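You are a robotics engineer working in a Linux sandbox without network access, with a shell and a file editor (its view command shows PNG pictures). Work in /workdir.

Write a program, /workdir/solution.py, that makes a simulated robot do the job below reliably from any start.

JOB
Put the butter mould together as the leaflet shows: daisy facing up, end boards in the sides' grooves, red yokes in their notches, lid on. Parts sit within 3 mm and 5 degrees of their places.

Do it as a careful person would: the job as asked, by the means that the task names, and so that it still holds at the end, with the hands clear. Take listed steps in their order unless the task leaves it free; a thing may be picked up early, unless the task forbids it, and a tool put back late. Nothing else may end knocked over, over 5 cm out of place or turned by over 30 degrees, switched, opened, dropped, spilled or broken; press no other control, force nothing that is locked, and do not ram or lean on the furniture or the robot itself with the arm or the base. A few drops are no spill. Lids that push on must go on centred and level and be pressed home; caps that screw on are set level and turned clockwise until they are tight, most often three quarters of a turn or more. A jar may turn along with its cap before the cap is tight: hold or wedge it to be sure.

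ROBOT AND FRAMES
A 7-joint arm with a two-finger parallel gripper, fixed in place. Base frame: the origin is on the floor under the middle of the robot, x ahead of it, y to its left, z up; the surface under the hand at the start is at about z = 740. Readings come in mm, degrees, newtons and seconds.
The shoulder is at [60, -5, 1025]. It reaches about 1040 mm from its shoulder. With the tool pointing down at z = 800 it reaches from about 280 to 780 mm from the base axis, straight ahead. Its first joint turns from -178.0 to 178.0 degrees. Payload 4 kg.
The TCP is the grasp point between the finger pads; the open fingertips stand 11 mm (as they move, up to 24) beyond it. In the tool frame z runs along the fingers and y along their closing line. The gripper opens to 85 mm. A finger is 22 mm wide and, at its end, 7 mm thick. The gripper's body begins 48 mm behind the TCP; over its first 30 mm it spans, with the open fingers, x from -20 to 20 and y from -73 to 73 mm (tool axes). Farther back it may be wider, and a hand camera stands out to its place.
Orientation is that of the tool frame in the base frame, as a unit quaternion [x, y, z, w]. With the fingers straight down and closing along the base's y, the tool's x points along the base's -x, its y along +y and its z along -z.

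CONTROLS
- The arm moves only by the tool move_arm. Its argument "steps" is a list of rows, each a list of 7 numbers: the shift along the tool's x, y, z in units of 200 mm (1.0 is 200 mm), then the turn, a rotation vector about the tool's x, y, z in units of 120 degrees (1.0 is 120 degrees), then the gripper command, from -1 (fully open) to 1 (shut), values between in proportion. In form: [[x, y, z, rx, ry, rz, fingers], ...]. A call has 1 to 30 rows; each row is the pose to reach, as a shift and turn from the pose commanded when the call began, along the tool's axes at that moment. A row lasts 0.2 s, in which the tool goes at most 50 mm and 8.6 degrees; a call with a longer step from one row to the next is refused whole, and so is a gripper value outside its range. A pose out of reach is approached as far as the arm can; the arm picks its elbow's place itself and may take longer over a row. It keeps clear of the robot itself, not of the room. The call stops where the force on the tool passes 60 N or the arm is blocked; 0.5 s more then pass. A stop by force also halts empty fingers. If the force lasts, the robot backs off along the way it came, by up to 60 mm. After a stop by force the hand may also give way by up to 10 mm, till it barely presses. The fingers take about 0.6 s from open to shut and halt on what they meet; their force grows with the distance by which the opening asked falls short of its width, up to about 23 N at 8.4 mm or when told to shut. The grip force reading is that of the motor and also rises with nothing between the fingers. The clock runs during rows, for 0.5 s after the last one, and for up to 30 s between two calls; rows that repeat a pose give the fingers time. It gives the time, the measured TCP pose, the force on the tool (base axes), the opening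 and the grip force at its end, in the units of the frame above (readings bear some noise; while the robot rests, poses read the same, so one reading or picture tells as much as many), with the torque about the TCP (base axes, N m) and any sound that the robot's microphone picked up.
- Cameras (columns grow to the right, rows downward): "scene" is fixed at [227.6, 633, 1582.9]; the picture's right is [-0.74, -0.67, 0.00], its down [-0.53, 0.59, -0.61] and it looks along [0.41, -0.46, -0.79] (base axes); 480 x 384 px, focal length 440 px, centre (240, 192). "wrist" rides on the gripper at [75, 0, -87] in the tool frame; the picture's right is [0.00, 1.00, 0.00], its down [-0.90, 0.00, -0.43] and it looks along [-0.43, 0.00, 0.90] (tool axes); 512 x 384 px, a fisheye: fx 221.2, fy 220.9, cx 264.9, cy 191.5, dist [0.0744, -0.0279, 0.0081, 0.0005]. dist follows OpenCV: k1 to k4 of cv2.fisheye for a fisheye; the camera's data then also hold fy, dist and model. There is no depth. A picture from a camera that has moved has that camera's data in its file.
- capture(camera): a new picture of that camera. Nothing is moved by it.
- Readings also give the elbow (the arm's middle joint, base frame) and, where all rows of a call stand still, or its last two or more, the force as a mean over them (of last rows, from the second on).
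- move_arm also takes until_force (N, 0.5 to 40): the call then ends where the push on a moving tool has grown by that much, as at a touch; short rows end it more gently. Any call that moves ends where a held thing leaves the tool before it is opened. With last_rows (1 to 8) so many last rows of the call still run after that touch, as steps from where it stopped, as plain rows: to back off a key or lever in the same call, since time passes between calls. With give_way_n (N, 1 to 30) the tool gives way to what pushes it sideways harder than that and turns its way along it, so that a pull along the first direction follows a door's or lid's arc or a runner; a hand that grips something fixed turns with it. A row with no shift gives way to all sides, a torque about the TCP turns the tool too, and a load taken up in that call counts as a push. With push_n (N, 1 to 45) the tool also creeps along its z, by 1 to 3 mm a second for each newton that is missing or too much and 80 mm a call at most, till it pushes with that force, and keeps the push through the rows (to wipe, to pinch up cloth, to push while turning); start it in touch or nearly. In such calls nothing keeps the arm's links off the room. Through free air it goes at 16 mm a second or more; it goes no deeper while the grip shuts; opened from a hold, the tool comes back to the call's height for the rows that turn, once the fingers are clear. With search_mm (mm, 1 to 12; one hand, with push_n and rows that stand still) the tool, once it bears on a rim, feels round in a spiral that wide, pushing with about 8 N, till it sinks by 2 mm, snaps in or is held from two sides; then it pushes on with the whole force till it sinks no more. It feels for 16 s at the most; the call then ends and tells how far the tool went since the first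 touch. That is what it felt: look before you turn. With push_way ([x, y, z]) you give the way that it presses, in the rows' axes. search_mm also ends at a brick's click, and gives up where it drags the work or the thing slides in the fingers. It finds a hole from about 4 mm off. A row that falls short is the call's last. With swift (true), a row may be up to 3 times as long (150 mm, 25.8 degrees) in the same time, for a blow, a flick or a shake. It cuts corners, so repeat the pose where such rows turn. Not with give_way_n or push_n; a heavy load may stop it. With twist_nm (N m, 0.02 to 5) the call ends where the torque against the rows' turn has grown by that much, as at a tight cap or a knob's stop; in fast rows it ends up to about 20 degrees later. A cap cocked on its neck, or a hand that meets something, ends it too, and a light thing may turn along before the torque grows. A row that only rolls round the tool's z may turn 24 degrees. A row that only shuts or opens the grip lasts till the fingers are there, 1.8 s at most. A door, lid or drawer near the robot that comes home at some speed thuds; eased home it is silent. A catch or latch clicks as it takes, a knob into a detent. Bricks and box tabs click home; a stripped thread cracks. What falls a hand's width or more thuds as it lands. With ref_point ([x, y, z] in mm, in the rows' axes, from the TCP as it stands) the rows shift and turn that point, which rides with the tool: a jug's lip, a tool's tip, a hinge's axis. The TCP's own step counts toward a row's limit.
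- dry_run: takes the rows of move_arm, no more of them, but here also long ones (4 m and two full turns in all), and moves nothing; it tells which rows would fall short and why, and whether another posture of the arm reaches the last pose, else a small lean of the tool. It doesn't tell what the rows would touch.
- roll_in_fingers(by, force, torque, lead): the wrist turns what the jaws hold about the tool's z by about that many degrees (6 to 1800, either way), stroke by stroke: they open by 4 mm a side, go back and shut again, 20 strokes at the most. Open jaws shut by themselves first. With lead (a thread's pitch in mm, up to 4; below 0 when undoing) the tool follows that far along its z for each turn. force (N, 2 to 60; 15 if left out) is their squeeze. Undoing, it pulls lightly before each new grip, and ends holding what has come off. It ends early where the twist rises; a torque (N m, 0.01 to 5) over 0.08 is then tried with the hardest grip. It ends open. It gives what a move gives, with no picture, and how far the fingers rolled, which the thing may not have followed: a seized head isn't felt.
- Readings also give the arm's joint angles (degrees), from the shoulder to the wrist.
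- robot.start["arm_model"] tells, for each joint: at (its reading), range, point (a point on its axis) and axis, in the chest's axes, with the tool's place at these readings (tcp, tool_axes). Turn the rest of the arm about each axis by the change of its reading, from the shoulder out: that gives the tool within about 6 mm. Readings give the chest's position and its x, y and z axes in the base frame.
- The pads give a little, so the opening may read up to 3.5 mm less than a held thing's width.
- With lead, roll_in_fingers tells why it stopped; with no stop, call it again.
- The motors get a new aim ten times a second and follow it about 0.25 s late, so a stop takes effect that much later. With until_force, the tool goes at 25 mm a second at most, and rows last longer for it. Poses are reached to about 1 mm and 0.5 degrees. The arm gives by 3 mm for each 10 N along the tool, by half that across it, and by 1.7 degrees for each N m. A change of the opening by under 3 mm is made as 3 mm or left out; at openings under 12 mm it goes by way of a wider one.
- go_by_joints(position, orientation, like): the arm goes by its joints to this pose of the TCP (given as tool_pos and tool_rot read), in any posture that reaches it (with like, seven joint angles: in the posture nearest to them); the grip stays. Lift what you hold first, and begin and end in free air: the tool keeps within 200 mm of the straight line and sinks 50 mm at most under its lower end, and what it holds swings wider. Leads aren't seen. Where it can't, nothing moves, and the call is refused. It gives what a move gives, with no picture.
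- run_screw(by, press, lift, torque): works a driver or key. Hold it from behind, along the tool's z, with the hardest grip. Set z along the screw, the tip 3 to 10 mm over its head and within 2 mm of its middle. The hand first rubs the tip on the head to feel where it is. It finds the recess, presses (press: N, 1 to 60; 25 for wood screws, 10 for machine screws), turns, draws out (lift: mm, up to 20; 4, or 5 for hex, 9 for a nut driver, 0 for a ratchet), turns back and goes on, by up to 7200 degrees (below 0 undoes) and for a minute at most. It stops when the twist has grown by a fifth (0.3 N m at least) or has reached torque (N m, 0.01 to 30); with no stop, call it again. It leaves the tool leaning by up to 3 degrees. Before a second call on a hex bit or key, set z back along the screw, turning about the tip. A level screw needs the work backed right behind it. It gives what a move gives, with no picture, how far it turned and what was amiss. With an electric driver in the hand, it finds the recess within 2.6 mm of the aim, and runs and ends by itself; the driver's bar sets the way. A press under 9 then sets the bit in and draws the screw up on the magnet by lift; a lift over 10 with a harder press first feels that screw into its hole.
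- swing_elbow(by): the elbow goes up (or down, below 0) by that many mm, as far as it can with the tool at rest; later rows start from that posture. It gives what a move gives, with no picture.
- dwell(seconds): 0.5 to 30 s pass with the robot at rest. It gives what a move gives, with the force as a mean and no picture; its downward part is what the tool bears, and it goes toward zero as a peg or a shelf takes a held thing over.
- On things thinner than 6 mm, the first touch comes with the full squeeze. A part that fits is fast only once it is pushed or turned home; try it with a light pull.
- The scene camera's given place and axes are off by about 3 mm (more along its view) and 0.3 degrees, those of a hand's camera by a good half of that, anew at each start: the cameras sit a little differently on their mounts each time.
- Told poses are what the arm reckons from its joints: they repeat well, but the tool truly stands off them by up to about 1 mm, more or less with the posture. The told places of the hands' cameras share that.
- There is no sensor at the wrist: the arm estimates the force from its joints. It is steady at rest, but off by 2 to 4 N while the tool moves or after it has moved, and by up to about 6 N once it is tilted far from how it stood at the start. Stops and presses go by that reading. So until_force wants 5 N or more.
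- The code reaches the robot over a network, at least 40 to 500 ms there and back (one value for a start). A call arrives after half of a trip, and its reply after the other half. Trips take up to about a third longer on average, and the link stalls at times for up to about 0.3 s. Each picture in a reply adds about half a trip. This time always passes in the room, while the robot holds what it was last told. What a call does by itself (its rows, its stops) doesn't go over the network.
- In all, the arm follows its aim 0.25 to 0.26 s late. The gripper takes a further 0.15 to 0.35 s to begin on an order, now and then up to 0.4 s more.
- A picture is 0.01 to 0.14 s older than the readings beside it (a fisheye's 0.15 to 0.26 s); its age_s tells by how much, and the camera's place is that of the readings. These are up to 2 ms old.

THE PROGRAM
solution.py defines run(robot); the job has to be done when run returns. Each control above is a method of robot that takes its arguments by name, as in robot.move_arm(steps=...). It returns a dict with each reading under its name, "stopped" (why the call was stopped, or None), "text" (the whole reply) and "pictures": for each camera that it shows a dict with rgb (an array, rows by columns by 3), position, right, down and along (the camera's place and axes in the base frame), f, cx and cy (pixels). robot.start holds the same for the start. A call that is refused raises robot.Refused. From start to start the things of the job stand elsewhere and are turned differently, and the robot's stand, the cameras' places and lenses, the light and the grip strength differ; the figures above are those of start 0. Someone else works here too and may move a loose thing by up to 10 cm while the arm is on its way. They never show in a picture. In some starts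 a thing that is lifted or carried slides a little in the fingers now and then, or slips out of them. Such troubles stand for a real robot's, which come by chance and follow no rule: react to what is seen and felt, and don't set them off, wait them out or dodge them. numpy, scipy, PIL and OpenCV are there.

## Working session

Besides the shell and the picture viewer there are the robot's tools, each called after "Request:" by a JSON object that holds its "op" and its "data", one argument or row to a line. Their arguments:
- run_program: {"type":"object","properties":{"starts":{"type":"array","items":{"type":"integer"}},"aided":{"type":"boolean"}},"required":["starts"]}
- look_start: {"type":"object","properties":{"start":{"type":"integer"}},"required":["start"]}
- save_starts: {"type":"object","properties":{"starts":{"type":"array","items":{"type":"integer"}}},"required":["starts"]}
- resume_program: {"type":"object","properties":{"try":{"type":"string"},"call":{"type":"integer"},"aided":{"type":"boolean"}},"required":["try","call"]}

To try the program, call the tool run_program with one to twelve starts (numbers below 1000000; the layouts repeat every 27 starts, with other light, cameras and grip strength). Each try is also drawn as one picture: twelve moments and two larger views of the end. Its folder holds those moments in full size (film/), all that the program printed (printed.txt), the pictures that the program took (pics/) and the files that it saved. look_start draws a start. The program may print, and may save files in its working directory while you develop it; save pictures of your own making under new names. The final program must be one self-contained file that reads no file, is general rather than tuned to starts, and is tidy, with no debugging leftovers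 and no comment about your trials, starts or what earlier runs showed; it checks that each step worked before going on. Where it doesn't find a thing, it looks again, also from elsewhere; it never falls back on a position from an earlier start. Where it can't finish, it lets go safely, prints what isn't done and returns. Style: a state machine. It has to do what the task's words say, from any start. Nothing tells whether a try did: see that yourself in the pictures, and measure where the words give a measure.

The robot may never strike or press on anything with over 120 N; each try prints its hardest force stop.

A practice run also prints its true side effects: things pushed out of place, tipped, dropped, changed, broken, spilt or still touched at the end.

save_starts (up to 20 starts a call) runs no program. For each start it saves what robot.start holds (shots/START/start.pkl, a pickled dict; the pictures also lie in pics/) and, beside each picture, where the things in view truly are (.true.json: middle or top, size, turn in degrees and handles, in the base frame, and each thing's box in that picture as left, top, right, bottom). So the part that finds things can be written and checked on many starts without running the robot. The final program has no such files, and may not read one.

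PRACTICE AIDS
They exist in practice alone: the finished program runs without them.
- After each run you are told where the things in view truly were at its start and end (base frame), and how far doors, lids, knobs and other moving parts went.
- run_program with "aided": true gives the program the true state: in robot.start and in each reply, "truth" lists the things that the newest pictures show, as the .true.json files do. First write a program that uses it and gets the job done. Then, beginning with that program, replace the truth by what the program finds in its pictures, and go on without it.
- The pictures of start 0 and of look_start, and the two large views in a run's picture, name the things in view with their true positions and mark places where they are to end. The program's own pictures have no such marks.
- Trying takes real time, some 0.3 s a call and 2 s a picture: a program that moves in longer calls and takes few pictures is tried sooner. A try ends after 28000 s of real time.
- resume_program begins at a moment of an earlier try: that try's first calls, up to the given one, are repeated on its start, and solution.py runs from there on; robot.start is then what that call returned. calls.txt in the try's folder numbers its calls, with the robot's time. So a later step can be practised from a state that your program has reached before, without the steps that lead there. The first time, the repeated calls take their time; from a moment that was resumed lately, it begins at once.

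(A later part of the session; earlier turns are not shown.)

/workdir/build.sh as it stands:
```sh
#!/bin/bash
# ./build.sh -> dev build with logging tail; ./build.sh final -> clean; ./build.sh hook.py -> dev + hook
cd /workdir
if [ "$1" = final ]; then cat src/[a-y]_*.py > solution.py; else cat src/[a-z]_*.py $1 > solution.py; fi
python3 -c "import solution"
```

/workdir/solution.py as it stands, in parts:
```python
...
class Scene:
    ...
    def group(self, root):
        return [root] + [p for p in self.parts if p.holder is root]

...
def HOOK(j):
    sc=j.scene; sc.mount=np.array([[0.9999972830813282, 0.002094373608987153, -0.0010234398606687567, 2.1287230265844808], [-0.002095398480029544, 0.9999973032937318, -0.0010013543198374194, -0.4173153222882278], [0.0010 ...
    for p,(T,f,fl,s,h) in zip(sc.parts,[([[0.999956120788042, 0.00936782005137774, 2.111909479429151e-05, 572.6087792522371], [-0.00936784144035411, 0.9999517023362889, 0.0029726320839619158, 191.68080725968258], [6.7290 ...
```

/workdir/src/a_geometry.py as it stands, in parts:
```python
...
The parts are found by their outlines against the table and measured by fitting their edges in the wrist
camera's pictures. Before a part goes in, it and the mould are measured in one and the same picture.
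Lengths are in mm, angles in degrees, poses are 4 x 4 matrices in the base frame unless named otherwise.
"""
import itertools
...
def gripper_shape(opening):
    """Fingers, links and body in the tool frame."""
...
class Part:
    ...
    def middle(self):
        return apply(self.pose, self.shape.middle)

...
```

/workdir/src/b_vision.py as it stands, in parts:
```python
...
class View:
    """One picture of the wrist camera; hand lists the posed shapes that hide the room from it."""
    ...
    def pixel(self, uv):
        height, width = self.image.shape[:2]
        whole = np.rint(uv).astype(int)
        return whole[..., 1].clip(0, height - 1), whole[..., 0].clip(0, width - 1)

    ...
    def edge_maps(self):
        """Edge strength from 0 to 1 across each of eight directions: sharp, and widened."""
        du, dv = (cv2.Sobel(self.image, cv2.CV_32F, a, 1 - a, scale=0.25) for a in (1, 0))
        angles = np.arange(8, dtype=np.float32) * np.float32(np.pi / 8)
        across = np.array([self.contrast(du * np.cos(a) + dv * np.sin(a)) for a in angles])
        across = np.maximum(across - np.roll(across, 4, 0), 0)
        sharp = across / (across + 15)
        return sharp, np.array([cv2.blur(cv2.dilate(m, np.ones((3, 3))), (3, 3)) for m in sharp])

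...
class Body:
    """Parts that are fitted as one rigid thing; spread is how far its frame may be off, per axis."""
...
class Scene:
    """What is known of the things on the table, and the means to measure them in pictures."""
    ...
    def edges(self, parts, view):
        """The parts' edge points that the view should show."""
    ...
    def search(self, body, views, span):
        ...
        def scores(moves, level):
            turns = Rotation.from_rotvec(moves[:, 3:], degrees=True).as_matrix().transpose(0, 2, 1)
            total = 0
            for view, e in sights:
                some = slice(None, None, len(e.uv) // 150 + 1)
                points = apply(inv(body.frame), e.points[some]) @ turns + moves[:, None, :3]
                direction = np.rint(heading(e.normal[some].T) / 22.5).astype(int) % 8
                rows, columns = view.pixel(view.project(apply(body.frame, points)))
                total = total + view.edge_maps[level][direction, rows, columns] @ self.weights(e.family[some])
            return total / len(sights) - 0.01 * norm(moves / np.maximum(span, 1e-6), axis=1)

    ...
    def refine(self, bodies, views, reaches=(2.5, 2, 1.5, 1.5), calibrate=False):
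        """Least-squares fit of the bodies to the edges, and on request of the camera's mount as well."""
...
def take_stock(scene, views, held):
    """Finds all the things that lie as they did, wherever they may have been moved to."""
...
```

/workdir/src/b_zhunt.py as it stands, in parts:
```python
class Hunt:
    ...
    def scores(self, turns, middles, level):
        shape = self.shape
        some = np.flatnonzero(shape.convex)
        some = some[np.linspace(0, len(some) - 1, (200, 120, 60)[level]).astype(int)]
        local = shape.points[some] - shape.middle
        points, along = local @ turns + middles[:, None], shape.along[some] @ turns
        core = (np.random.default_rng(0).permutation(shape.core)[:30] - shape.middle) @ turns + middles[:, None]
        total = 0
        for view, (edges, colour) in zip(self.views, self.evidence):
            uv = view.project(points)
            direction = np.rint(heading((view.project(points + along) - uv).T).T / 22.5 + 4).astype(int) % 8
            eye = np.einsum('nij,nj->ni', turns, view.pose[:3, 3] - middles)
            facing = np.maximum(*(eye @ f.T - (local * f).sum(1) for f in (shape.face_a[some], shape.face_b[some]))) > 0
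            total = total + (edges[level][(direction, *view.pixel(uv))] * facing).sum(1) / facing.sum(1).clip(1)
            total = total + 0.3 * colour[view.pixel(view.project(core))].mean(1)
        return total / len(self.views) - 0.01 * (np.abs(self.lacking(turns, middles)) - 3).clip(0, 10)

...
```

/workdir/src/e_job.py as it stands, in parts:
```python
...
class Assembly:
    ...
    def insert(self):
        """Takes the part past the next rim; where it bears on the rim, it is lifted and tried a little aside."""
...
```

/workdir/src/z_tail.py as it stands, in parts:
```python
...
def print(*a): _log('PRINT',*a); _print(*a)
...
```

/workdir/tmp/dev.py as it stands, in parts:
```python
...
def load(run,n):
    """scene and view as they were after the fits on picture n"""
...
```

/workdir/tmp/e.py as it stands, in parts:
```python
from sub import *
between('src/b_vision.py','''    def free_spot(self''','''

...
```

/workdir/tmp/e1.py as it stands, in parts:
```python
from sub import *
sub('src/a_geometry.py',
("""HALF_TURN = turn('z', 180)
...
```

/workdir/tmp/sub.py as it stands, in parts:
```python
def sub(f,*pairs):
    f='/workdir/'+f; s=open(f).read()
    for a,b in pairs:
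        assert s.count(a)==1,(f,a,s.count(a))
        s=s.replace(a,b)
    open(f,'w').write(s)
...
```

```bash
cd /workdir && ./ev
```

```text
033_start5 belied side True 0.32 HUNT end board True belied side True 0.32 HUNT side True 0.85 endTIP:c16@42 set_down@49 endTIP:c10@58 set_down@65 ym@153 ym@157 ym@161 ym@201 "OK"@232 worst 1.1
```

```bash
cd /workdir && rm -rf src_033 && cp -r src src_033 && ./build.sh
```

```text
(no output)
```

Request:
{"op": "run_program", "data": {
  "starts": [200,201,202,203,204,205,206,207,208,209,210,211],
  "aided": true
}}

```text
start 200: the program ran to its end; ended at 462 s after 256 calls; force stops 0; side effects: none; picture: runs/034_start200/film.png
truly, at the start (base frame, mm): mould base middle [693.0, 102.0, 756.0], turned 164.0 degrees; daisy plate middle [510.0, -54.0, 747.0], turned 72.0 degrees; grooved side middle [629.0, 340.0, 776.0], turned -83.0 degrees; end board middle [745.0, -64.0, 771.0], turned -71.0 degrees; locking yoke middle [496.0, 76.0, 761.0], turned -172.0 degrees; grooved side middle [689.0, 347.0, 776.0], turned -83.0 degrees; end board middle [797.0, -46.0, 771.0], turned -71.0 degrees; locking yoke middle [442.0, 156.0, 761.0], turned -47.0 degrees; mould lid middle [589.0, -251.0, 764.0], turned -175.0 degrees; narrow drying stand middle [771.0, -55.0, 748.0], turned -71.0 degrees
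truly, at the end (base frame, mm): mould base middle [693.0, 102.0, 756.0], turned 164.0 degrees; grooved side middle [684.0, 70.0, 786.0], turned -16.0 degrees; end board middle [638.0, 119.0, 789.0], turned -106.0 degrees; locking yoke middle [619.0, 124.0, 805.0], turned -105.0 degrees; grooved side middle [703.0, 135.0, 786.0], turned 164.0 degrees; locking yoke middle [769.0, 82.0, 805.0], turned 74.0 degrees; mould lid middle [694.0, 103.0, 828.0], turned 164.0 degrees; narrow drying stand middle [771.0, -55.0, 748.0], turned -71.0 degrees
pick: the lid is not where it was
The butter mould is assembled.

start 201: the program ran to its end; ended at 486 s after 225 calls; force stops 0; side effects: none; picture: runs/034_start201/film.png
truly, at the start (base frame, mm): mould base middle [612.0, 132.0, 756.0], turned 154.0 degrees; daisy plate middle [466.0, -86.0, 747.0], turned -97.0 degrees; grooved side middle [705.0, 448.0, 776.0], turned -109.0 degrees; end board middle [637.0, -18.0, 771.0], turned -123.0 degrees; locking yoke middle [555.0, 459.0, 761.0], turned -74.0 degrees; grooved side middle [762.0, 428.0, 776.0], turned -109.0 degrees; end board middle [683.0, -48.0, 771.0], turned -123.0 degrees; locking yoke middle [565.0, 266.0, 761.0], turned 176.0 degrees; mould lid middle [727.0, -266.0, 764.0], turned 109.0 degrees; narrow drying stand middle [660.0, -33.0, 748.0], turned -123.0 degrees; leaflet middle [913.0, 161.0, 873.0], turned -93.0 degrees; wide drying stand middle [734.0, 438.0, 748.0], turned -109.0 degrees
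truly, at the end (base frame, mm): mould base middle [612.0, 132.0, 756.0], turned 154.0 degrees; grooved side middle [597.0, 102.0, 786.0], turned -26.0 degrees; locking yoke middle [543.0, 167.0, 805.0], turned -117.0 degrees; grooved side middle [628.0, 163.0, 786.0], turned 154.0 degrees; end board middle [560.0, 158.0, 789.0], turned -117.0 degrees; locking yoke middle [683.0, 97.0, 805.0], turned -117.0 degrees; mould lid middle [612.0, 133.0, 828.0], turned 154.0 degrees; narrow drying stand middle [660.0, -33.0, 748.0], turned -123.0 degrees
The butter mould is assembled.

start 202: the simulator could not run this start; take another

start 203: the program did not end by itself; ended at 77 s after 29 calls; force stops 0; side effects: none; picture: runs/034_start203/film.png
truly, at the start (base frame, mm): mould base middle [606.0, 59.0, 756.0], turned -34.0 degrees; daisy plate middle [514.0, -223.0, 747.0], turned 152.0 degrees; grooved side middle [720.0, 400.0, 776.0], turned -99.0 degrees; end board middle [684.0, -138.0, 771.0], turned -99.0 degrees; locking yoke middle [511.0, 298.0, 761.0], turned -84.0 degrees; grooved side middle [780.0, 391.0, 776.0], turned -99.0 degrees; end board middle [739.0, -147.0, 771.0], turned -99.0 degrees; locking yoke middle [685.0, 225.0, 761.0], turned -168.0 degrees; mould lid middle [704.0, -258.0, 764.0], turned -157.0 degrees; narrow drying stand middle [711.0, -143.0, 748.0], turned -99.0 degrees
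truly, at the end (base frame, mm): mould base middle [606.0, 59.0, 756.0], turned -34.0 degrees; daisy plate middle [514.0, -223.0, 747.0], turned 152.0 degrees; grooved side middle [720.0, 400.0, 776.0], turned -99.0 degrees; end board middle [684.0, -138.0, 771.0], turned -99.0 degrees; locking yoke middle [511.0, 298.0, 761.0], turned -84.0 degrees; grooved side middle [780.0, 391.0, 776.0], turned -99.0 degrees; end board middle [739.0, -147.0, 771.0], turned -99.0 degrees; locking yoke middle [685.0, 225.0, 761.0], turned -168.0 degrees; mould lid middle [704.0, -258.0, 764.0], turned -157.0 degrees; narrow drying stand middle [711.0, -143.0, 748.0], turned -99.0 degrees; wide drying stand middle [750.0, 395.0, 748.0], turned -99.0 degrees

start 204: the program ran to its end; ended at 468 s after 258 calls; force stops 0; side effects: none; picture: runs/034_start204/film.png
truly, at the start (base frame, mm): mould base middle [740.0, 156.0, 756.0], turned -143.0 degrees; daisy plate middle [520.0, 24.0, 747.0], turned -80.0 degrees; grooved side middle [647.0, 401.0, 776.0], turned -68.0 degrees; end board middle [644.0, -20.0, 771.0], turned -88.0 degrees; locking yoke middle [514.0, 413.0, 761.0], turned -136.0 degrees; grooved side middle [703.0, 424.0, 776.0], turned -68.0 degrees; end board middle [699.0, -18.0, 771.0], turned -88.0 degrees; locking yoke middle [470.0, 189.0, 761.0], turned -167.0 degrees; mould lid middle [725.0, -163.0, 764.0], turned -107.0 degrees
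truly, at the end (base frame, mm): mould base middle [740.0, 156.0, 756.0], turned -143.0 degrees; grooved side middle [760.0, 129.0, 786.0], turned 37.0 degrees; locking yoke middle [802.0, 205.0, 805.0], turned 127.0 degrees; grooved side middle [720.0, 183.0, 786.0], turned -143.0 degrees; end board middle [694.0, 121.0, 789.0], turned -53.0 degrees; locking yoke middle [679.0, 108.0, 805.0], turned 127.0 degrees; mould lid middle [740.0, 156.0, 828.0], turned 37.0 degrees; narrow drying stand middle [672.0, -19.0, 748.0], turned -88.0 degrees
The butter mould is assembled.

start 205: the simulator could not run this start; take another

start 206: the program ran to its end; ended at 578 s after 276 calls; force stops 0; side effects: none; picture: runs/034_start206/film.png
truly, at the start (base frame, mm): mould base middle [483.0, 254.0, 756.0], turned -179.0 degrees; daisy plate middle [456.0, -101.0, 747.0], turned -97.0 degrees; grooved side middle [628.0, 414.0, 776.0], turned -76.0 degrees; end board middle [696.0, -59.0, 771.0], turned -91.0 degrees; locking yoke middle [526.0, 402.0, 761.0], turned 122.0 degrees; grooved side middle [686.0, 429.0, 776.0], turned -76.0 degrees; end board middle [751.0, -59.0, 771.0], turned -91.0 degrees; locking yoke middle [424.0, 425.0, 761.0], turned 120.0 degrees; mould lid middle [604.0, 60.0, 764.0], turned -169.0 degrees
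truly, at the end (base frame, mm): mould base middle [484.0, 256.0, 756.0], turned -178.0 degrees; grooved side middle [485.0, 222.0, 786.0], turned 2.0 degrees; end board middle [426.0, 255.0, 789.0], turned -88.0 degrees; locking yoke middle [406.0, 253.0, 805.0], turned 92.0 degrees; grooved side middle [482.0, 290.0, 786.0], turned -178.0 degrees; locking yoke middle [562.0, 259.0, 805.0], turned -87.0 degrees; mould lid middle [485.0, 256.0, 828.0], turned -178.0 degrees; narrow drying stand middle [723.0, -59.0, 748.0], turned -91.0 degrees
carry: the lid has slipped out of the fingers
The butter mould is assembled.

start 207: the program ran to its end; ended at 464 s after 236 calls; force stops 0; side effects: none; picture: runs/034_start207/film.png
truly, at the start (base frame, mm): mould base middle [467.0, 55.0, 756.0], turned 173.0 degrees; daisy plate middle [500.0, -150.0, 747.0], turned 27.0 degrees; grooved side middle [618.0, 333.0, 776.0], turned -100.0 degrees; end board middle [721.0, -128.0, 771.0], turned -67.0 degrees; locking yoke middle [511.0, 231.0, 761.0], turned 5.0 degrees; grooved side middle [677.0, 324.0, 776.0], turned -100.0 degrees; end board middle [771.0, -107.0, 771.0], turned -67.0 degrees; locking yoke middle [474.0, 359.0, 761.0], turned -55.0 degrees; mould lid middle [717.0, 22.0, 764.0], turned -42.0 degrees; wide drying stand middle [647.0, 328.0, 748.0], turned -100.0 degrees
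truly, at the end (base frame, mm): mould base middle [467.0, 55.0, 756.0], turned 173.0 degrees; grooved side middle [472.0, 89.0, 786.0], turned 173.0 degrees; locking yoke middle [545.0, 46.0, 805.0], turned -97.0 degrees; grooved side middle [463.0, 22.0, 786.0], turned -7.0 degrees; locking yoke middle [391.0, 65.0, 805.0], turned 83.0 degrees; mould lid middle [468.0, 56.0, 828.0], turned -7.0 degrees; narrow drying stand middle [746.0, -118.0, 748.0], turned -67.0 degrees
The butter mould is assembled.

start 208: the simulator could not run this start; take another

start 209: the program ran to its end; ended at 465 s after 252 calls; force stops 0; side effects: none; picture: runs/034_start209/film.png
truly, at the start (base frame, mm): mould base middle [698.0, 185.0, 756.0], turned -167.0 degrees; daisy plate middle [474.0, 204.0, 747.0], turned -85.0 degrees; grooved side middle [689.0, 414.0, 776.0], turned -91.0 degrees; end board middle [699.0, 5.0, 771.0], turned -94.0 degrees; locking yoke middle [492.0, 333.0, 761.0], turned 115.0 degrees; grooved side middle [749.0, 413.0, 776.0], turned -91.0 degrees; end board middle [754.0, 1.0, 771.0], turned -94.0 degrees; locking yoke middle [538.0, 469.0, 761.0], turned 47.0 degrees; mould lid middle [449.0, -94.0, 764.0], turned 25.0 degrees
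truly, at the end (base frame, mm): mould base middle [699.0, 185.0, 756.0], turned -167.0 degrees; grooved side middle [706.0, 152.0, 786.0], turned 13.0 degrees; locking yoke middle [622.0, 168.0, 805.0], turned -77.0 degrees; grooved side middle [691.0, 218.0, 786.0], turned -167.0 degrees; end board middle [643.0, 172.0, 789.0], turned 103.0 degrees; locking yoke middle [775.0, 203.0, 805.0], turned 102.0 degrees; mould lid middle [699.0, 185.0, 828.0], turned 13.0 degrees; narrow drying stand middle [726.0, 3.0, 748.0], turned -94.0 degrees
The butter mould is assembled.

start 210: the program ran to its end; ended at 481 s after 227 calls; force stops 0; side effects: none; picture: runs/034_start210/film.png
truly, at the start (base frame, mm): mould base middle [712.0, 38.0, 756.0], turned 130.0 degrees; daisy plate middle [458.0, 115.0, 747.0], turned 14.0 degrees; grooved side middle [626.0, 335.0, 776.0], turned -89.0 degrees; end board middle [639.0, -165.0, 771.0], turned -99.0 degrees; locking yoke middle [432.0, 350.0, 761.0], turned 173.0 degrees; grooved side middle [686.0, 336.0, 776.0], turned -89.0 degrees; end board middle [693.0, -173.0, 771.0], turned -99.0 degrees; locking yoke middle [508.0, 227.0, 761.0], turned 156.0 degrees; mould lid middle [763.0, -384.0, 764.0], turned 152.0 degrees
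truly, at the end (base frame, mm): mould base middle [712.0, 38.0, 756.0], turned 130.0 degrees; grooved side middle [686.0, 16.0, 786.0], turned -50.0 degrees; locking yoke middle [662.0, 98.0, 805.0], turned -139.0 degrees; grooved side middle [738.0, 60.0, 786.0], turned 130.0 degrees; locking yoke middle [761.0, -22.0, 805.0], turned -140.0 degrees; mould lid middle [712.0, 39.0, 828.0], turned 130.0 degrees; narrow drying stand middle [666.0, -169.0, 748.0], turned -99.0 degrees
The butter mould is assembled.

start 211: the program ran to its end; ended at 505 s after 233 calls; force stops 0; side effects: none; picture: runs/034_start211/film.png
truly, at the start (base frame, mm): mould base middle [685.0, 178.0, 756.0], turned 3.0 degrees; daisy plate middle [511.0, -5.0, 747.0], turned -106.0 degrees; grooved side middle [704.0, 401.0, 776.0], turned -53.0 degrees; end board middle [624.0, 26.0, 771.0], turned -116.0 degrees; locking yoke middle [337.0, 237.0, 761.0], turned 96.0 degrees; grooved side middle [752.0, 438.0, 776.0], turned -53.0 degrees; end board middle [674.0, 1.0, 771.0], turned -116.0 degrees; locking yoke middle [442.0, 151.0, 761.0], turned 121.0 degrees; mould lid middle [729.0, -243.0, 764.0], turned -26.0 degrees
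truly, at the end (base frame, mm): mould base middle [685.0, 178.0, 756.0], turned 3.0 degrees; grooved side middle [687.0, 144.0, 786.0], turned 3.0 degrees; end board middle [627.0, 176.0, 789.0], turned -87.0 degrees; locking yoke middle [607.0, 175.0, 805.0], turned 93.0 degrees; grooved side middle [684.0, 212.0, 786.0], turned -177.0 degrees; locking yoke middle [764.0, 182.0, 805.0], turned -87.0 degrees; mould lid middle [685.0, 178.0, 828.0], turned 3.0 degrees; narrow drying stand middle [649.0, 13.0, 748.0], turned -116.0 degrees
The butter mould is assembled.
```

```bash
cd /workdir && ./ev
```

```text
034_start200 "pick: the lid is not where it was"@211 "OK"@256 worst 1.0
034_start201 side:slid3.2@58 "OK"@225 worst 1.1
Traceback (most recent call last):
  File "/workdir/./ev", line 5, in <module>
    for l in open(d+'/log.txt').read().split('\n'):
             ~~~~^^^^^^^^^^^^^^
FileNotFoundError: [Errno 2] No such file or directory: '/workdir/runs/034_start202/log.txt'
```

```bash
cd /workdir && for s in 202 203 205 208; do echo == $s; ls -la runs/034_start$s | head -12; ls runs/034_start$s/pics 2>/dev/null | wc -l; done; cat runs/034_start203/printed.txt; tail -4 runs/034_start203/calls.txt | cut -c1-200; free -m; df -h /workdir /tmp | cat; cat /sys/fs/cgroup/memory.max /sys/fs/cgroup/memory.events /sys/fs/cgroup/memory.peak 2>&1
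```

```text
== 202
total 108
drwxr-xr-x   4 agent agent  4096 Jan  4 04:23 .
drwxr-xr-x 111 agent agent  4096 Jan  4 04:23 ..
drwxr-xr-x   2 agent agent  4096 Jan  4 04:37 .link
drwxr-xr-x   2 agent agent  4096 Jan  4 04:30 pics
-rw-r--r--   1 agent agent   122 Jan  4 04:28 printed.txt
-rw-r--r--   1 agent agent 89398 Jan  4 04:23 solution.py
74
== 203
total 1312
drwxr-xr-x   4 agent agent    4096 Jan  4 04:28 .
drwxr-xr-x 111 agent agent    4096 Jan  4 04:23 ..
-rw-r--r--   1 agent agent     529 Jan  1  1970 calls.txt
drwxr-xr-x   2 agent agent    4096 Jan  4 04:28 film
-rw-r--r--   1 agent agent 1229073 Jan  1  1970 film.png
drwxr-xr-x   2 agent agent    4096 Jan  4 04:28 pics
-rw-r--r--   1 agent agent       0 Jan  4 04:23 printed.txt
-rw-r--r--   1 agent agent   89398 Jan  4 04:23 solution.py
32
== 205
total 104
drwxr-xr-x   4 agent agent  4096 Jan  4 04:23 .
drwxr-xr-x 111 agent agent  4096 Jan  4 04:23 ..
drwxr-xr-x   2 agent agent  4096 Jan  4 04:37 .link
drwxr-xr-x   2 agent agent  4096 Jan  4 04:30 pics
-rw-r--r--   1 agent agent     0 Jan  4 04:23 printed.txt
-rw-r--r--   1 agent agent 89398 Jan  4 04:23 solution.py
68
== 208
total 108
drwxr-xr-x   4 agent agent  4096 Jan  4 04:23 .
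drwxr-xr-x 111 agent agent  4096 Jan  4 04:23 ..
drwxr-xr-x   2 agent agent  4096 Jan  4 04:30 .link
drwxr-xr-x   2 agent agent  4096 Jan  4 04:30 pics
-rw-r--r--   1 agent agent    47 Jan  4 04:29 printed.txt
-rw-r--r--   1 agent agent 89398 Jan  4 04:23 solution.py
78
26 72.0 s move_arm
27 72.1 s capture
28 77.1 s move_arm
29 77.2 s capture
               total        used        free      shared  buff/cache   available
Mem:            3984         326        3611          13         268        3658
Swap:              0           0           0
Filesystem      Size  Used Avail Use% Mounted on
/dev/vda        252G  3.8G   78G   5% /
/dev/vda        252G  3.8G   78G   5% /
cat: /sys/fs/cgroup/memory.max: No such file or directory
cat: /sys/fs/cgroup/memory.events: No such file or directory
cat: /sys/fs/cgroup/memory.peak: No such file or directory
```

```bash
cd /workdir && sed -n '1,75p' runs/034_start201/log.txt | grep -E "STATE|^ *2[5-9]|^ *3[0-2]" | tr -s ' ' | cut -c1-120 | head -30; cat tmp/t6.py
```

```text
 0 STATE begin cpu 0
 1 STATE survey cpu 0
 21 STATE calibrate cpu 19
 26 . move 11 74.2 [652.4, 54.8, 880.6] F [-1.2, -0.2, 0.4] w 85.2 q [ -6 49 -25 66 20 68 11] 
 28 . move 22 79.7 [533.7, 96.2, 880.9] F [-1.0, 0.5, -0.7] w 85.2 q [-16 42 -47 92 34 61 73] 
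 29 rest base 1 0.98 [612. 132.6 739.9] -26.39
 29 rest wide stand 3 0.81 [734.2 439. 739.5] 70.71
 29 rest lid 1 0.89 [ 728.1 -265.9 740.4] -70.75
 29 rest daisy plate 1 0.95 [466.7 -86.3 740.1] 82.93
 29 rest narrow stand 3 0.77 [660.7 -33.1 739.3] 57.14
 29 rest yoke 1 0.86 [554.8 460.6 740.2] -73.91
 29 rest yoke 1 0.85 [564.9 267.1 740.3] -3.68
 29 belied side False 0.95 0.49
 29 belied side False 0.88 0.65
 29 belied end board False 0.98 0.65
 29 belied end board False 0.99 0.65
 29 mount [2.47, -0.17, 0.38, 0.14, -0.15, 0.02]
 29 STATE seek cpu 35
 29 STATE choose cpu 35
 29 PLAN daisy plate [466.7 -86.3 747.1] (0, 0, 24, 0) cost 0.0 lean 0 x 0 open 69.5 roll 0.0 0.0 j7 -85 -40
 29 STATE pick cpu 35
 30 . move 1 81.3 [533.7, 96.3, 880.8] F [-1.3, 0.7, -0.4] w 70.0 q [-16 42 -47 92 34 61 73] 
 31 . move 30 88.5 [488.3, -49.5, 847.1] F [-1.0, 0.1, -0.6] w 70.0 q [ -8 31 -3 106 2 43 -44] 
 32 . move 18 93.0 [466.7, -86.7, 795.6] F [-2.2, 0.3, 0.1] w 70.0 q [ -6 36 9 111 -9 34 -76] 
 36 STATE lift cpu 35
 37 STATE carry cpu 35
 38 STATE align cpu 35
 41 STATE insert cpu 35
from dev import *
import time
st=pickle.load(open(glob.glob('/workdir/shots/*/start.pkl')[0],'rb')); ims=[]
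for a in sys.argv[2:]:
    run,n=a.split(':'); n=int(n); A=snaps(run); ns=[k for k in A if n-8<k<=n and A[k]['state']=='seek']; sv=[k for k in A if k<n and A[k]['state']=='survey'][-10:]
    V=[load(run,k)[1] for k in ns]; W=[load(run,k)[1] for k in sv]+V; tb=TableMap(W)
    for seed in range(int(sys.argv[1])):
        sc,_,S=load(run,n); sc.table=tb; tb.outline(sc.known); sc.random=np.random.default_rng(seed)
        for p in sc.parts: p.found|=p.holder is not None
        check_contents(sc,W); spot=np.r_[sc.missing[0].middle[:2],TABLE+20]; t=time.time()
        def go(part):
            h=Hunt(sc,part,V); L=[]; j=h.judge
            h.judge=lambda *a:(L.append(j(*a)),L[-1])[1]
            r=h.find(spot); b=best_of(L); m=apply(b.pose,part.shape.middle)
            tr=min([t for k in ns for t in A[k]['truth'] if part.name[:3] in t['name'] and 'stand' not in t['name']],key=lambda t:norm(t['centre']-m))
            print(run,seed,part.name,r,round(b.support,2),m-tr['centre'],'tilt',tr['tilt'],round(np.degrees(np.arccos(min(1,b.pose[2,2])))),round(time.time()-t),flush=True); return r
        while any(go(p) for p in sc.missing): check_contents(sc,W)
        if not sc.missing: pickle.dump((run,n,sv+ns,[(p.pose,p.floor,p.seat,p.found) for p in sc.parts]),open(f'/workdir/data/case_{run}_{n}.pkl','wb'))
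```

```bash
cd /workdir && cat > tmp/t11.py <<'E'
from dev import *
import resource,time
rss=lambda:resource.getrusage(resource.RUSAGE_SELF).ru_maxrss//1024
print('import',rss())
_,v,S=load('034_start201',29); cam=inv(v.told)@S['tool']
sc=Scene(); V=[]
for f in sorted(glob.glob('/workdir/runs/034_start203/pics/*_wrist.png'))[1:]:
    pic=json.load(open(f[:-3]+'json')); pic['rgb']=cv2.imread(f)[...,::-1]
    w=View(pic,np.eye(4),None,[]); w.tool=w.told@cam; w.hand=[(gripper_shape(85),w.tool)]; V.append(w)
t=time.time()
take_stock(sc,V[:10],None); print('survey',rss())
for vs,r in((V[:10],(3,2,1.5)),(V,(6,5,4,3,2,2,1.5,1.5))):
    sc.refine([Body([p],(5,5,.3,.05,.05,5),prior=p.settled) for p in sc.known],vs,r,calibrate=True)
take_stock(sc,V,None); print('calibrated',rss(),'MB',round(time.time()-t),'s')
print([(p.name[:6],*p.middle[:2].round(1).tolist()) for p in sc.known],'missing',len(sc.missing))
E
cd tmp && python3 t11.py; cd .. && python3 - <<'E'
import sys; sys.path.insert(0,'tmp')
from sub import *
sub('src/b_vision.py',
('"""Edge strength from 0 to 1 across','"""Edge strength from 0 to 255 across'),
("sharp = across / (across + 15)","sharp = np.rint(255 * across / (across + 15)).astype(np.uint8)"),
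("return total / len(sights) - 0.01","return total / (255 * len(sights)) - 0.01"))
sub('src/b_zhunt.py',
("""            total = total + (edges[level][(direction, *view.pixel(uv))] * facing).sum(1) / facing.sum(1).clip(1)
""","""            total = total + (edges[level][(direction, *view.pixel(uv))] / 255 * facing).sum(1) / facing.sum(1).clip(1)
"""))
E
grep -n edge_maps src/*.py; cd tmp && python3 t11.py && python3 t6.py 2 025_start0:168 025_start10:155
```

```text
import 94
survey 350
calibrated 415 MB 24 s
[('base', 605.7, 59.2), ('wide s', 749.4, 396.3), ('side', 779.0, 391.3), ('side', 719.7, 400.9), ('lid', 703.6, -258.3), ('daisy ', 513.2, -222.9), ('narrow', 711.3, -142.6), ('end bo', 738.2, -147.5), ('end bo', 683.9, -138.4), ('yoke', 684.4, 225.5), ('yoke', 510.4, 298.9)] missing 0
src/b_vision.py:74:    def edge_maps(self):
src/b_vision.py:213:                total = total + view.edge_maps[level][direction, rows, columns] @ self.weights(e.family[some])
src/b_zhunt.py:23:        edges = [np.array([cv2.blur(cv2.dilate(m * fresh, np.ones((n, n))), (n, n)) for m in view.edge_maps[0]])
import 94
survey 263
calibrated 287 MB 24 s
[('base', 605.7, 59.2), ('wide s', 749.3, 396.3), ('side', 779.0, 391.3), ('side', 719.7, 400.9), ('lid', 703.7, -258.3), ('daisy ', 513.2, -222.9), ('narrow', 711.3, -142.6), ('end bo', 738.2, -147.5), ('end bo', 683.9, -138.4), ('yoke', 684.4, 225.5), ('yoke', 510.4, 298.9)] missing 0
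025_start0 0 end board True 0.86 [-0.77  0.52  0.78] tilt 90 90 13
025_start0 1 end board True 0.85 [-0.78  0.55  0.74] tilt 90 90 13
025_start10 0 end board True 0.85 [0.06 0.13 0.38] tilt 40 40 20
025_start10 1 end board True 0.84 [0.07 0.13 0.37] tilt 40 40 19
```

```bash
cd /workdir && ./build.sh
```

```text
(no output)
```

Request:
{"op": "run_program", "data": {
  "starts": [202,203,205,208,212,213],
  "aided": true
}}

```text
start 202: the program ran to its end; ended at 423 s after 235 calls; force stops 0; side effects: none; picture: runs/035_start202/film.png
truly, at the start (base frame, mm): mould base middle [681.0, 253.0, 756.0], turned -176.0 degrees; daisy plate middle [461.0, 278.0, 747.0], turned -80.0 degrees; grooved side middle [700.0, 507.0, 776.0], turned -95.0 degrees; end board middle [721.0, 0.0, 771.0], turned -77.0 degrees; locking yoke middle [452.0, 467.0, 761.0], turned -121.0 degrees; grooved side middle [760.0, 501.0, 776.0], turned -95.0 degrees; end board middle [775.0, 13.0, 771.0], turned -77.0 degrees; locking yoke middle [532.0, 381.0, 761.0], turned 92.0 degrees; mould lid middle [535.0, -20.0, 764.0], turned 112.0 degrees
truly, at the end (base frame, mm): mould base middle [681.0, 253.0, 756.0], turned -176.0 degrees; grooved side middle [684.0, 220.0, 786.0], turned 4.0 degrees; end board middle [624.0, 249.0, 790.0], turned 94.0 degrees; locking yoke middle [604.0, 249.0, 805.0], turned -87.0 degrees; grooved side middle [680.0, 287.0, 786.0], turned -176.0 degrees; locking yoke middle [760.0, 258.0, 805.0], turned 93.0 degrees; mould lid middle [681.0, 253.0, 828.0], turned -176.0 degrees; narrow drying stand middle [748.0, 7.0, 748.0], turned -77.0 degrees
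The butter mould is assembled.

start 203: the program ran to its end; ended at 428 s after 258 calls; force stops 0; side effects: none; picture: runs/035_start203/film.png
truly, at the start (base frame, mm): mould base middle [606.0, 59.0, 756.0], turned -34.0 degrees; daisy plate middle [514.0, -223.0, 747.0], turned 152.0 degrees; grooved side middle [720.0, 400.0, 776.0], turned -99.0 degrees; end board middle [684.0, -138.0, 771.0], turned -99.0 degrees; locking yoke middle [511.0, 298.0, 761.0], turned -84.0 degrees; grooved side middle [780.0, 391.0, 776.0], turned -99.0 degrees; end board middle [739.0, -147.0, 771.0], turned -99.0 degrees; locking yoke middle [685.0, 225.0, 761.0], turned -168.0 degrees; mould lid middle [704.0, -258.0, 764.0], turned -157.0 degrees; narrow drying stand middle [711.0, -143.0, 748.0], turned -99.0 degrees
truly, at the end (base frame, mm): mould base middle [606.0, 59.0, 756.0], turned -34.0 degrees; grooved side middle [588.0, 31.0, 786.0], turned -34.0 degrees; end board middle [559.0, 92.0, 789.0], turned 56.0 degrees; locking yoke middle [542.0, 102.0, 805.0], turned -124.0 degrees; grooved side middle [626.0, 88.0, 786.0], turned 146.0 degrees; locking yoke middle [671.0, 16.0, 805.0], turned -124.0 degrees; mould lid middle [607.0, 60.0, 828.0], turned 146.0 degrees; narrow drying stand middle [711.0, -143.0, 748.0], turned -99.0 degrees
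The butter mould is assembled.

start 205: the program ran to its end; ended at 402 s after 246 calls; force stops 0; side effects: none; picture: runs/035_start205/film.png
truly, at the start (base frame, mm): mould base middle [730.0, 173.0, 756.0], turned 132.0 degrees; daisy plate middle [567.0, -26.0, 747.0], turned 59.0 degrees; grooved side middle [680.0, 427.0, 776.0], turned -78.0 degrees; end board middle [729.0, -68.0, 771.0], turned -58.0 degrees; locking yoke middle [549.0, 147.0, 761.0], turned -70.0 degrees; grooved side middle [739.0, 440.0, 776.0], turned -78.0 degrees; end board middle [776.0, -39.0, 771.0], turned -58.0 degrees; locking yoke middle [456.0, 315.0, 761.0], turned -27.0 degrees; mould lid middle [707.0, -285.0, 764.0], turned 99.0 degrees; narrow drying stand middle [753.0, -54.0, 748.0], turned -58.0 degrees
truly, at the end (base frame, mm): mould base middle [730.0, 173.0, 756.0], turned 132.0 degrees; grooved side middle [705.0, 151.0, 786.0], turned -48.0 degrees; end board middle [691.0, 216.0, 789.0], turned 42.0 degrees; locking yoke middle [781.0, 115.0, 805.0], turned 42.0 degrees; grooved side middle [755.0, 196.0, 786.0], turned 132.0 degrees; locking yoke middle [677.0, 231.0, 805.0], turned 43.0 degrees; mould lid middle [730.0, 173.0, 828.0], turned 132.0 degrees; narrow drying stand middle [753.0, -54.0, 748.0], turned -58.0 degrees
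The butter mould is assembled.

start 208: the program ran to its end; ended at 499 s after 270 calls; force stops 0; side effects: none; picture: runs/035_start208/film.png
truly, at the start (base frame, mm): mould base middle [645.0, 180.0, 756.0], turned 28.0 degrees; daisy plate middle [407.0, 5.0, 747.0], turned 29.0 degrees; grooved side middle [605.0, 519.0, 776.0], turned -105.0 degrees; end board middle [709.0, -30.0, 771.0], turned -51.0 degrees; locking yoke middle [419.0, 164.0, 761.0], turned 94.0 degrees; grooved side middle [663.0, 503.0, 776.0], turned -105.0 degrees; end board middle [752.0, 4.0, 771.0], turned -51.0 degrees; locking yoke middle [474.0, 400.0, 761.0], turned 25.0 degrees; mould lid middle [706.0, -200.0, 764.0], turned -66.0 degrees; narrow drying stand middle [730.0, -13.0, 748.0], turned -51.0 degrees
truly, at the end (base frame, mm): mould base middle [645.0, 180.0, 756.0], turned 28.0 degrees; grooved side middle [630.0, 210.0, 786.0], turned -153.0 degrees; end board middle [593.0, 153.0, 789.0], turned 117.0 degrees; locking yoke middle [577.0, 144.0, 805.0], turned -63.0 degrees; grooved side middle [661.0, 150.0, 786.0], turned 27.0 degrees; locking yoke middle [715.0, 217.0, 805.0], turned -63.0 degrees; mould lid middle [645.0, 179.0, 828.0], turned 28.0 degrees; narrow drying stand middle [730.0, -13.0, 748.0], turned -51.0 degrees
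carry: the daisy plate has slipped out of the fingers
The butter mould is assembled.

start 212: the program ran to its end; ended at 397 s after 236 calls; force stops 0; side effects: none; picture: runs/035_start212/film.png
truly, at the start (base frame, mm): mould base middle [609.0, 173.0, 756.0], turned 76.0 degrees; daisy plate middle [478.0, -57.0, 747.0], turned -153.0 degrees; grooved side middle [678.0, 422.0, 776.0], turned -91.0 degrees; end board middle [656.0, -99.0, 771.0], turned -125.0 degrees; locking yoke middle [440.0, 307.0, 761.0], turned -65.0 degrees; grooved side middle [738.0, 421.0, 776.0], turned -91.0 degrees; end board middle [701.0, -131.0, 771.0], turned -125.0 degrees; locking yoke middle [546.0, 340.0, 761.0], turned -165.0 degrees; mould lid middle [696.0, -287.0, 764.0], turned 105.0 degrees
truly, at the end (base frame, mm): mould base middle [609.0, 173.0, 756.0], turned 76.0 degrees; grooved side middle [642.0, 165.0, 786.0], turned 76.0 degrees; locking yoke middle [590.0, 98.0, 805.0], turned 167.0 degrees; grooved side middle [576.0, 180.0, 786.0], turned -104.0 degrees; end board middle [596.0, 117.0, 789.0], turned 167.0 degrees; locking yoke middle [628.0, 248.0, 805.0], turned 167.0 degrees; mould lid middle [609.0, 173.0, 828.0], turned -104.0 degrees; narrow drying stand middle [679.0, -115.0, 748.0], turned -125.0 degrees
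The butter mould is assembled.

start 213: the program ran to its end; ended at 455 s after 256 calls; force stops 0; side effects: none; picture: runs/035_start213/film.png
truly, at the start (base frame, mm): mould base middle [537.0, 103.0, 756.0], turned 34.0 degrees; daisy plate middle [451.0, -127.0, 747.0], turned 164.0 degrees; grooved side middle [677.0, 376.0, 776.0], turned -87.0 degrees; end board middle [690.0, -111.0, 771.0], turned -80.0 degrees; locking yoke middle [481.0, 361.0, 761.0], turned -30.0 degrees; grooved side middle [737.0, 379.0, 776.0], turned -87.0 degrees; end board middle [744.0, -102.0, 771.0], turned -80.0 degrees; locking yoke middle [562.0, 274.0, 761.0], turned -18.0 degrees; mould lid middle [722.0, -318.0, 764.0], turned -93.0 degrees; narrow drying stand middle [717.0, -106.0, 748.0], turned -80.0 degrees
truly, at the end (base frame, mm): mould base middle [537.0, 103.0, 756.0], turned 34.0 degrees; grooved side middle [556.0, 75.0, 786.0], turned 34.0 degrees; locking yoke middle [473.0, 60.0, 805.0], turned -57.0 degrees; grooved side middle [518.0, 132.0, 786.0], turned -146.0 degrees; locking yoke middle [602.0, 147.0, 805.0], turned -56.0 degrees; mould lid middle [538.0, 104.0, 828.0], turned 34.0 degrees; narrow drying stand middle [717.0, -106.0, 748.0], turned -80.0 degrees
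The butter mould is assembled.
```

```bash
cd /workdir && python3 - <<'E'
import sys; sys.path.insert(0,'tmp')
from sub import *
sub('src/a_geometry.py',
("""in one and the same picture.
""","""in one and the same picture.
After any trouble the table is surveyed anew; a fallen part is found, stood upright and gripped again.
"""))
E
./build.sh final && python3 - <<'E'
import ast,re,collections
s=open('/workdir/solution.py').read(); t=ast.parse(s)
print('long',[i+1 for i,l in enumerate(s.split('\n')) if len(l)>120],'trailing',[i+1 for i,l in enumerate(s.split('\n')) if l!=l.rstrip()])
use=collections.Counter()
for n in ast.walk(t):
    if isinstance(n,ast.Name) and isinstance(n.ctx,ast.Load): use[n.id]+=1
    if isinstance(n,ast.Attribute) and isinstance(n.ctx,ast.Load): use[n.attr]+=1
un=set()
for n in ast.walk(t):
    if isinstance(n,(ast.FunctionDef,ast.ClassDef)) and not use[n.name]: un.add(n.name)
    if isinstance(n,ast.Name) and isinstance(n.ctx,ast.Store) and not use[n.id]: un.add(n.id)
    if isinstance(n,ast.Attribute) and isinstance(n.ctx,ast.Store) and not use[n.attr]: un.add('.'+n.attr)
    if isinstance(n,ast.alias) and not use[n.asname or n.name]: un.add('import '+n.name)
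    if isinstance(n,ast.FunctionDef):
        loads={m.id for m in ast.walk(n) if isinstance(m,ast.Name) and isinstance(m.ctx,ast.Load)}
        for a in [a.arg for a in n.args.args]+[m.id for m in ast.walk(n) if isinstance(m,ast.Name) and isinstance(m.ctx,ast.Store)]:
            if a not in loads and a not in('self','_','cls'): un.add(n.name+':'+a)
print('unused',un)
print('suspicious',re.findall(r'.*(?:truth|open\(|pickle|debug|TODO|trial|HOOK|sleep|dwell).*',s))
print('blank runs',[m.start() for m in re.finditer(r'\n{4,}',s)], [m.group(1) for m in re.finditer(r'[^\n]\n\n?((?:class|def) \w+)',s)])
E
grep -n "^ *#" solution.py | cut -c1-150; grep -n "print(" solution.py
```

```text
long [] trailing []
unused {'__init__', '_'}
suspicious []
blank runs [] ['def pose', 'class Shape', 'class TableMap', 'class Trouble']
21:# ---------------------------------------------------------------- poses
89:# ---------------------------------------------------------------- shapes
261:# ---------------------------------------------------------------- seeing
263:# The support from which a thing counts as seen, and from which there is no doubt of it.
570:# ---------------------------------------------------------------- finding
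723:    # Per round: how many guesses are kept, how far their offspring stray (mm), how wide the edges are drawn.
847:# ---------------------------------------------------------------- the arm
986:# ---------------------------------------------------------------- planning
988:# width: between the fingers; low: how far down the fingers reach, from the part's foot; offsets and yaws: the
989:# grips to choose from; seats: x, y, z and turn on the base; gates: the heights over its seat at which the part
990:# can catch on a rim; roll: by how much it may lean on its way in.
999:# Beside an end board the fingers have room for a yoke's very top only, too little to carry it by. So a yoke is
1000:# brought with a deep grip, perched on the sides' ends next to its notches, and gripped anew there.
1005:# pose: the tool's in the part's frame; depth: how far the fingers reach over the part; roll: by how much the
1006:# closing fingers may tip the part towards the robot.
1008:# A plan with no step only stands the part on the table, in that stance.
1010:# The shut fingertips start over the part in that pose of the tool, press on it and draw it that way.
1245:# ---------------------------------------------------------------- the job
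1247:# Places to look from: bearing and distance from the shoulder, and the tool's outward tilt.
1251:# Places to look from round a point: the tool's turn, and its step aside as a share of its height.
1253:# Hand and load travel above the tallest loose thing, wherever that may have been moved to.
1283:    # ------------------------------------------------------------ moving
1374:    # ------------------------------------------------------------ looking
1459:    # ------------------------------------------------------------ states
597:        bare = (cv2.morphologyEx(self.free[0], cv2.MORPH_OPEN, np.ones((3, 3))) > 0) | self.footprint(parts, 8)
615:    def footprint(self, parts, margin):
634:        vacant = ~self.footprint(known, 1)
661:        return cv2.distanceTransform(np.uint8(self.top & ~self.footprint(known, 1)), cv2.DIST_L2, 5) * self.CELL
1279:                print(f'{state.__name__}: {trouble}')
1684:        print('Not in place: ' + ', '.join(undone) if undone else 'The butter mould is assembled.')
```

```bash
cd /workdir && cp solution.py final_036.py && rm -rf src_036 && cp -r src src_036 && md5sum solution.py
```

```text
2ef1a445068886a645e20f653b4f86ad  solution.py
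```

Request:
{"op": "run_program", "data": {
  "starts": [1024,1025,1026,1027,1028,1029]
}}

```text
start 1024: the program ran to its end; ended at 498 s after 271 calls; force stops 0; side effects: none; picture: runs/036_start1024/film.png
truly, at the start (base frame, mm): mould base middle [634.0, 185.0, 756.0], turned -26.0 degrees; daisy plate middle [405.0, 66.0, 747.0], turned -57.0 degrees; grooved side middle [661.0, 476.0, 776.0], turned -61.0 degrees; end board middle [628.0, 11.0, 771.0], turned -111.0 degrees; locking yoke middle [430.0, 501.0, 761.0], turned 66.0 degrees; grooved side middle [713.0, 505.0, 776.0], turned -61.0 degrees; end board middle [679.0, -8.0, 771.0], turned -111.0 degrees; locking yoke middle [535.0, 500.0, 761.0], turned -94.0 degrees; mould lid middle [615.0, -106.0, 764.0], turned -2.0 degrees
truly, at the end (base frame, mm): mould base middle [634.0, 185.0, 756.0], turned -26.0 degrees; grooved side middle [649.0, 216.0, 786.0], turned 154.0 degrees; locking yoke middle [705.0, 151.0, 805.0], turned 65.0 degrees; grooved side middle [620.0, 155.0, 786.0], turned -26.0 degrees; locking yoke middle [565.0, 220.0, 805.0], turned -115.0 degrees; mould lid middle [635.0, 185.0, 828.0], turned -26.0 degrees; narrow drying stand middle [654.0, 2.0, 748.0], turned -111.0 degrees
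carry: the yoke has slipped out of the fingers
The butter mould is assembled.

start 1025: the program ran to its end; ended at 443 s after 226 calls; force stops 0; side effects: none; picture: runs/036_start1025/film.png
truly, at the start (base frame, mm): mould base middle [713.0, 127.0, 756.0], turned -116.0 degrees; daisy plate middle [544.0, 88.0, 747.0], turned -120.0 degrees; grooved side middle [732.0, 419.0, 776.0], turned -103.0 degrees; end board middle [563.0, -73.0, 771.0], turned -76.0 degrees; locking yoke middle [526.0, 307.0, 761.0], turned 47.0 degrees; grooved side middle [791.0, 405.0, 776.0], turned -103.0 degrees; end board middle [616.0, -60.0, 771.0], turned -76.0 degrees; locking yoke middle [586.0, 454.0, 761.0], turned -8.0 degrees; mould lid middle [580.0, -234.0, 764.0], turned 61.0 degrees
truly, at the end (base frame, mm): mould base middle [713.0, 127.0, 756.0], turned -116.0 degrees; grooved side middle [743.0, 112.0, 786.0], turned 64.0 degrees; end board middle [739.0, 180.0, 789.0], turned -26.0 degrees; locking yoke middle [748.0, 198.0, 805.0], turned -26.0 degrees; grooved side middle [683.0, 143.0, 786.0], turned -116.0 degrees; end board middle [688.0, 76.0, 789.0], turned 154.0 degrees; locking yoke middle [679.0, 57.0, 805.0], turned -27.0 degrees; mould lid middle [713.0, 128.0, 828.0], turned 64.0 degrees; narrow drying stand middle [589.0, -67.0, 748.0], turned -76.0 degrees
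The butter mould is assembled.

start 1026: the program ran to its end; ended at 399 s after 231 calls; force stops 0; side effects: none; picture: runs/036_start1026/film.png
truly, at the start (base frame, mm): mould base middle [676.0, 174.0, 756.0], turned -180.0 degrees; daisy plate middle [409.0, 216.0, 747.0], turned -127.0 degrees; grooved side middle [657.0, 442.0, 776.0], turned -81.0 degrees; end board middle [710.0, 46.0, 771.0], turned -125.0 degrees; locking yoke middle [557.0, 411.0, 761.0], turned 85.0 degrees; grooved side middle [716.0, 452.0, 776.0], turned -81.0 degrees; end board middle [755.0, 14.0, 771.0], turned -125.0 degrees; locking yoke middle [398.0, 346.0, 761.0], turned 57.0 degrees; mould lid middle [446.0, -46.0, 764.0], turned 143.0 degrees; narrow drying stand middle [733.0, 30.0, 748.0], turned -125.0 degrees
truly, at the end (base frame, mm): mould base middle [676.0, 174.0, 756.0], turned -180.0 degrees; grooved side middle [676.0, 141.0, 786.0], turned 0.0 degrees; locking yoke middle [754.0, 175.0, 805.0], turned 90.0 degrees; grooved side middle [677.0, 208.0, 786.0], turned -179.0 degrees; end board middle [618.0, 174.0, 789.0], turned -90.0 degrees; locking yoke middle [599.0, 173.0, 805.0], turned 90.0 degrees; mould lid middle [676.0, 175.0, 828.0], turned -180.0 degrees; narrow drying stand middle [733.0, 30.0, 748.0], turned -125.0 degrees
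The butter mould is assembled.

start 1027: the program ran to its end; ended at 436 s after 253 calls; force stops 0; side effects: none; picture: runs/036_start1027/film.png
truly, at the start (base frame, mm): mould base middle [429.0, 203.0, 756.0], turned -44.0 degrees; daisy plate middle [438.0, -18.0, 747.0], turned 61.0 degrees; grooved side middle [635.0, 395.0, 776.0], turned -69.0 degrees; end board middle [669.0, 18.0, 771.0], turned -57.0 degrees; locking yoke middle [453.0, 401.0, 761.0], turned -111.0 degrees; grooved side middle [691.0, 416.0, 776.0], turned -69.0 degrees; end board middle [715.0, 48.0, 771.0], turned -57.0 degrees; locking yoke middle [558.0, 444.0, 761.0], turned -94.0 degrees; mould lid middle [678.0, -167.0, 764.0], turned 173.0 degrees; narrow drying stand middle [692.0, 33.0, 748.0], turned -57.0 degrees
truly, at the end (base frame, mm): mould base middle [429.0, 203.0, 756.0], turned -44.0 degrees; grooved side middle [405.0, 178.0, 786.0], turned -44.0 degrees; end board middle [387.0, 242.0, 790.0], turned 46.0 degrees; locking yoke middle [373.0, 257.0, 805.0], turned -134.0 degrees; grooved side middle [453.0, 227.0, 786.0], turned 136.0 degrees; end board middle [470.0, 162.0, 790.0], turned 46.0 degrees; locking yoke middle [486.0, 148.0, 805.0], turned -135.0 degrees; mould lid middle [430.0, 203.0, 828.0], turned 136.0 degrees; narrow drying stand middle [692.0, 33.0, 748.0], turned -57.0 degrees
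The butter mould is assembled.

start 1028: the program ran to its end; ended at 472 s after 236 calls; force stops 0; side effects: none; picture: runs/036_start1028/film.png
truly, at the start (base frame, mm): mould base middle [586.0, 168.0, 756.0], turned -156.0 degrees; daisy plate middle [500.0, -14.0, 747.0], turned -170.0 degrees; grooved side middle [630.0, 409.0, 776.0], turned -96.0 degrees; end board middle [632.0, -24.0, 771.0], turned -72.0 degrees; locking yoke middle [513.0, 312.0, 761.0], turned 159.0 degrees; grooved side middle [690.0, 402.0, 776.0], turned -96.0 degrees; end board middle [684.0, -7.0, 771.0], turned -72.0 degrees; locking yoke middle [358.0, 304.0, 761.0], turned -123.0 degrees; mould lid middle [780.0, -309.0, 764.0], turned 157.0 degrees; narrow drying stand middle [658.0, -16.0, 748.0], turned -72.0 degrees
truly, at the end (base frame, mm): mould base middle [586.0, 169.0, 756.0], turned -156.0 degrees; grooved side middle [600.0, 138.0, 786.0], turned 23.0 degrees; locking yoke middle [658.0, 199.0, 805.0], turned -67.0 degrees; grooved side middle [573.0, 200.0, 786.0], turned -157.0 degrees; end board middle [533.0, 145.0, 789.0], turned -67.0 degrees; locking yoke middle [515.0, 138.0, 805.0], turned -67.0 degrees; mould lid middle [587.0, 169.0, 828.0], turned -157.0 degrees; narrow drying stand middle [658.0, -16.0, 748.0], turned -72.0 degrees
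The butter mould is assembled.

start 1029: the program ran to its end; ended at 483 s after 268 calls; force stops 0; side effects: none; picture: runs/036_start1029/film.png
truly, at the start (base frame, mm): mould base middle [535.0, 98.0, 756.0], turned -92.0 degrees; daisy plate middle [726.0, 225.0, 747.0], turned -37.0 degrees; grooved side middle [625.0, 515.0, 776.0], turned -107.0 degrees; end board middle [681.0, -41.0, 771.0], turned -65.0 degrees; locking yoke middle [557.0, 321.0, 761.0], turned -15.0 degrees; grooved side middle [682.0, 497.0, 776.0], turned -107.0 degrees; end board middle [730.0, -18.0, 771.0], turned -65.0 degrees; locking yoke middle [440.0, 395.0, 761.0], turned 167.0 degrees; mould lid middle [645.0, -178.0, 764.0], turned 102.0 degrees; narrow drying stand middle [705.0, -30.0, 748.0], turned -65.0 degrees
truly, at the end (base frame, mm): mould base middle [535.0, 98.0, 756.0], turned -92.0 degrees; grooved side middle [570.0, 97.0, 786.0], turned 88.0 degrees; end board middle [534.0, 40.0, 790.0], turned -2.0 degrees; locking yoke middle [533.0, 20.0, 805.0], turned -2.0 degrees; grooved side middle [502.0, 99.0, 786.0], turned -92.0 degrees; end board middle [539.0, 156.0, 790.0], turned -2.0 degrees; locking yoke middle [539.0, 176.0, 805.0], turned 178.0 degrees; mould lid middle [536.0, 98.0, 828.0], turned -92.0 degrees; narrow drying stand middle [705.0, -30.0, 748.0], turned -65.0 degrees
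carry: the daisy plate has slipped out of the fingers
The butter mould is assembled.
```

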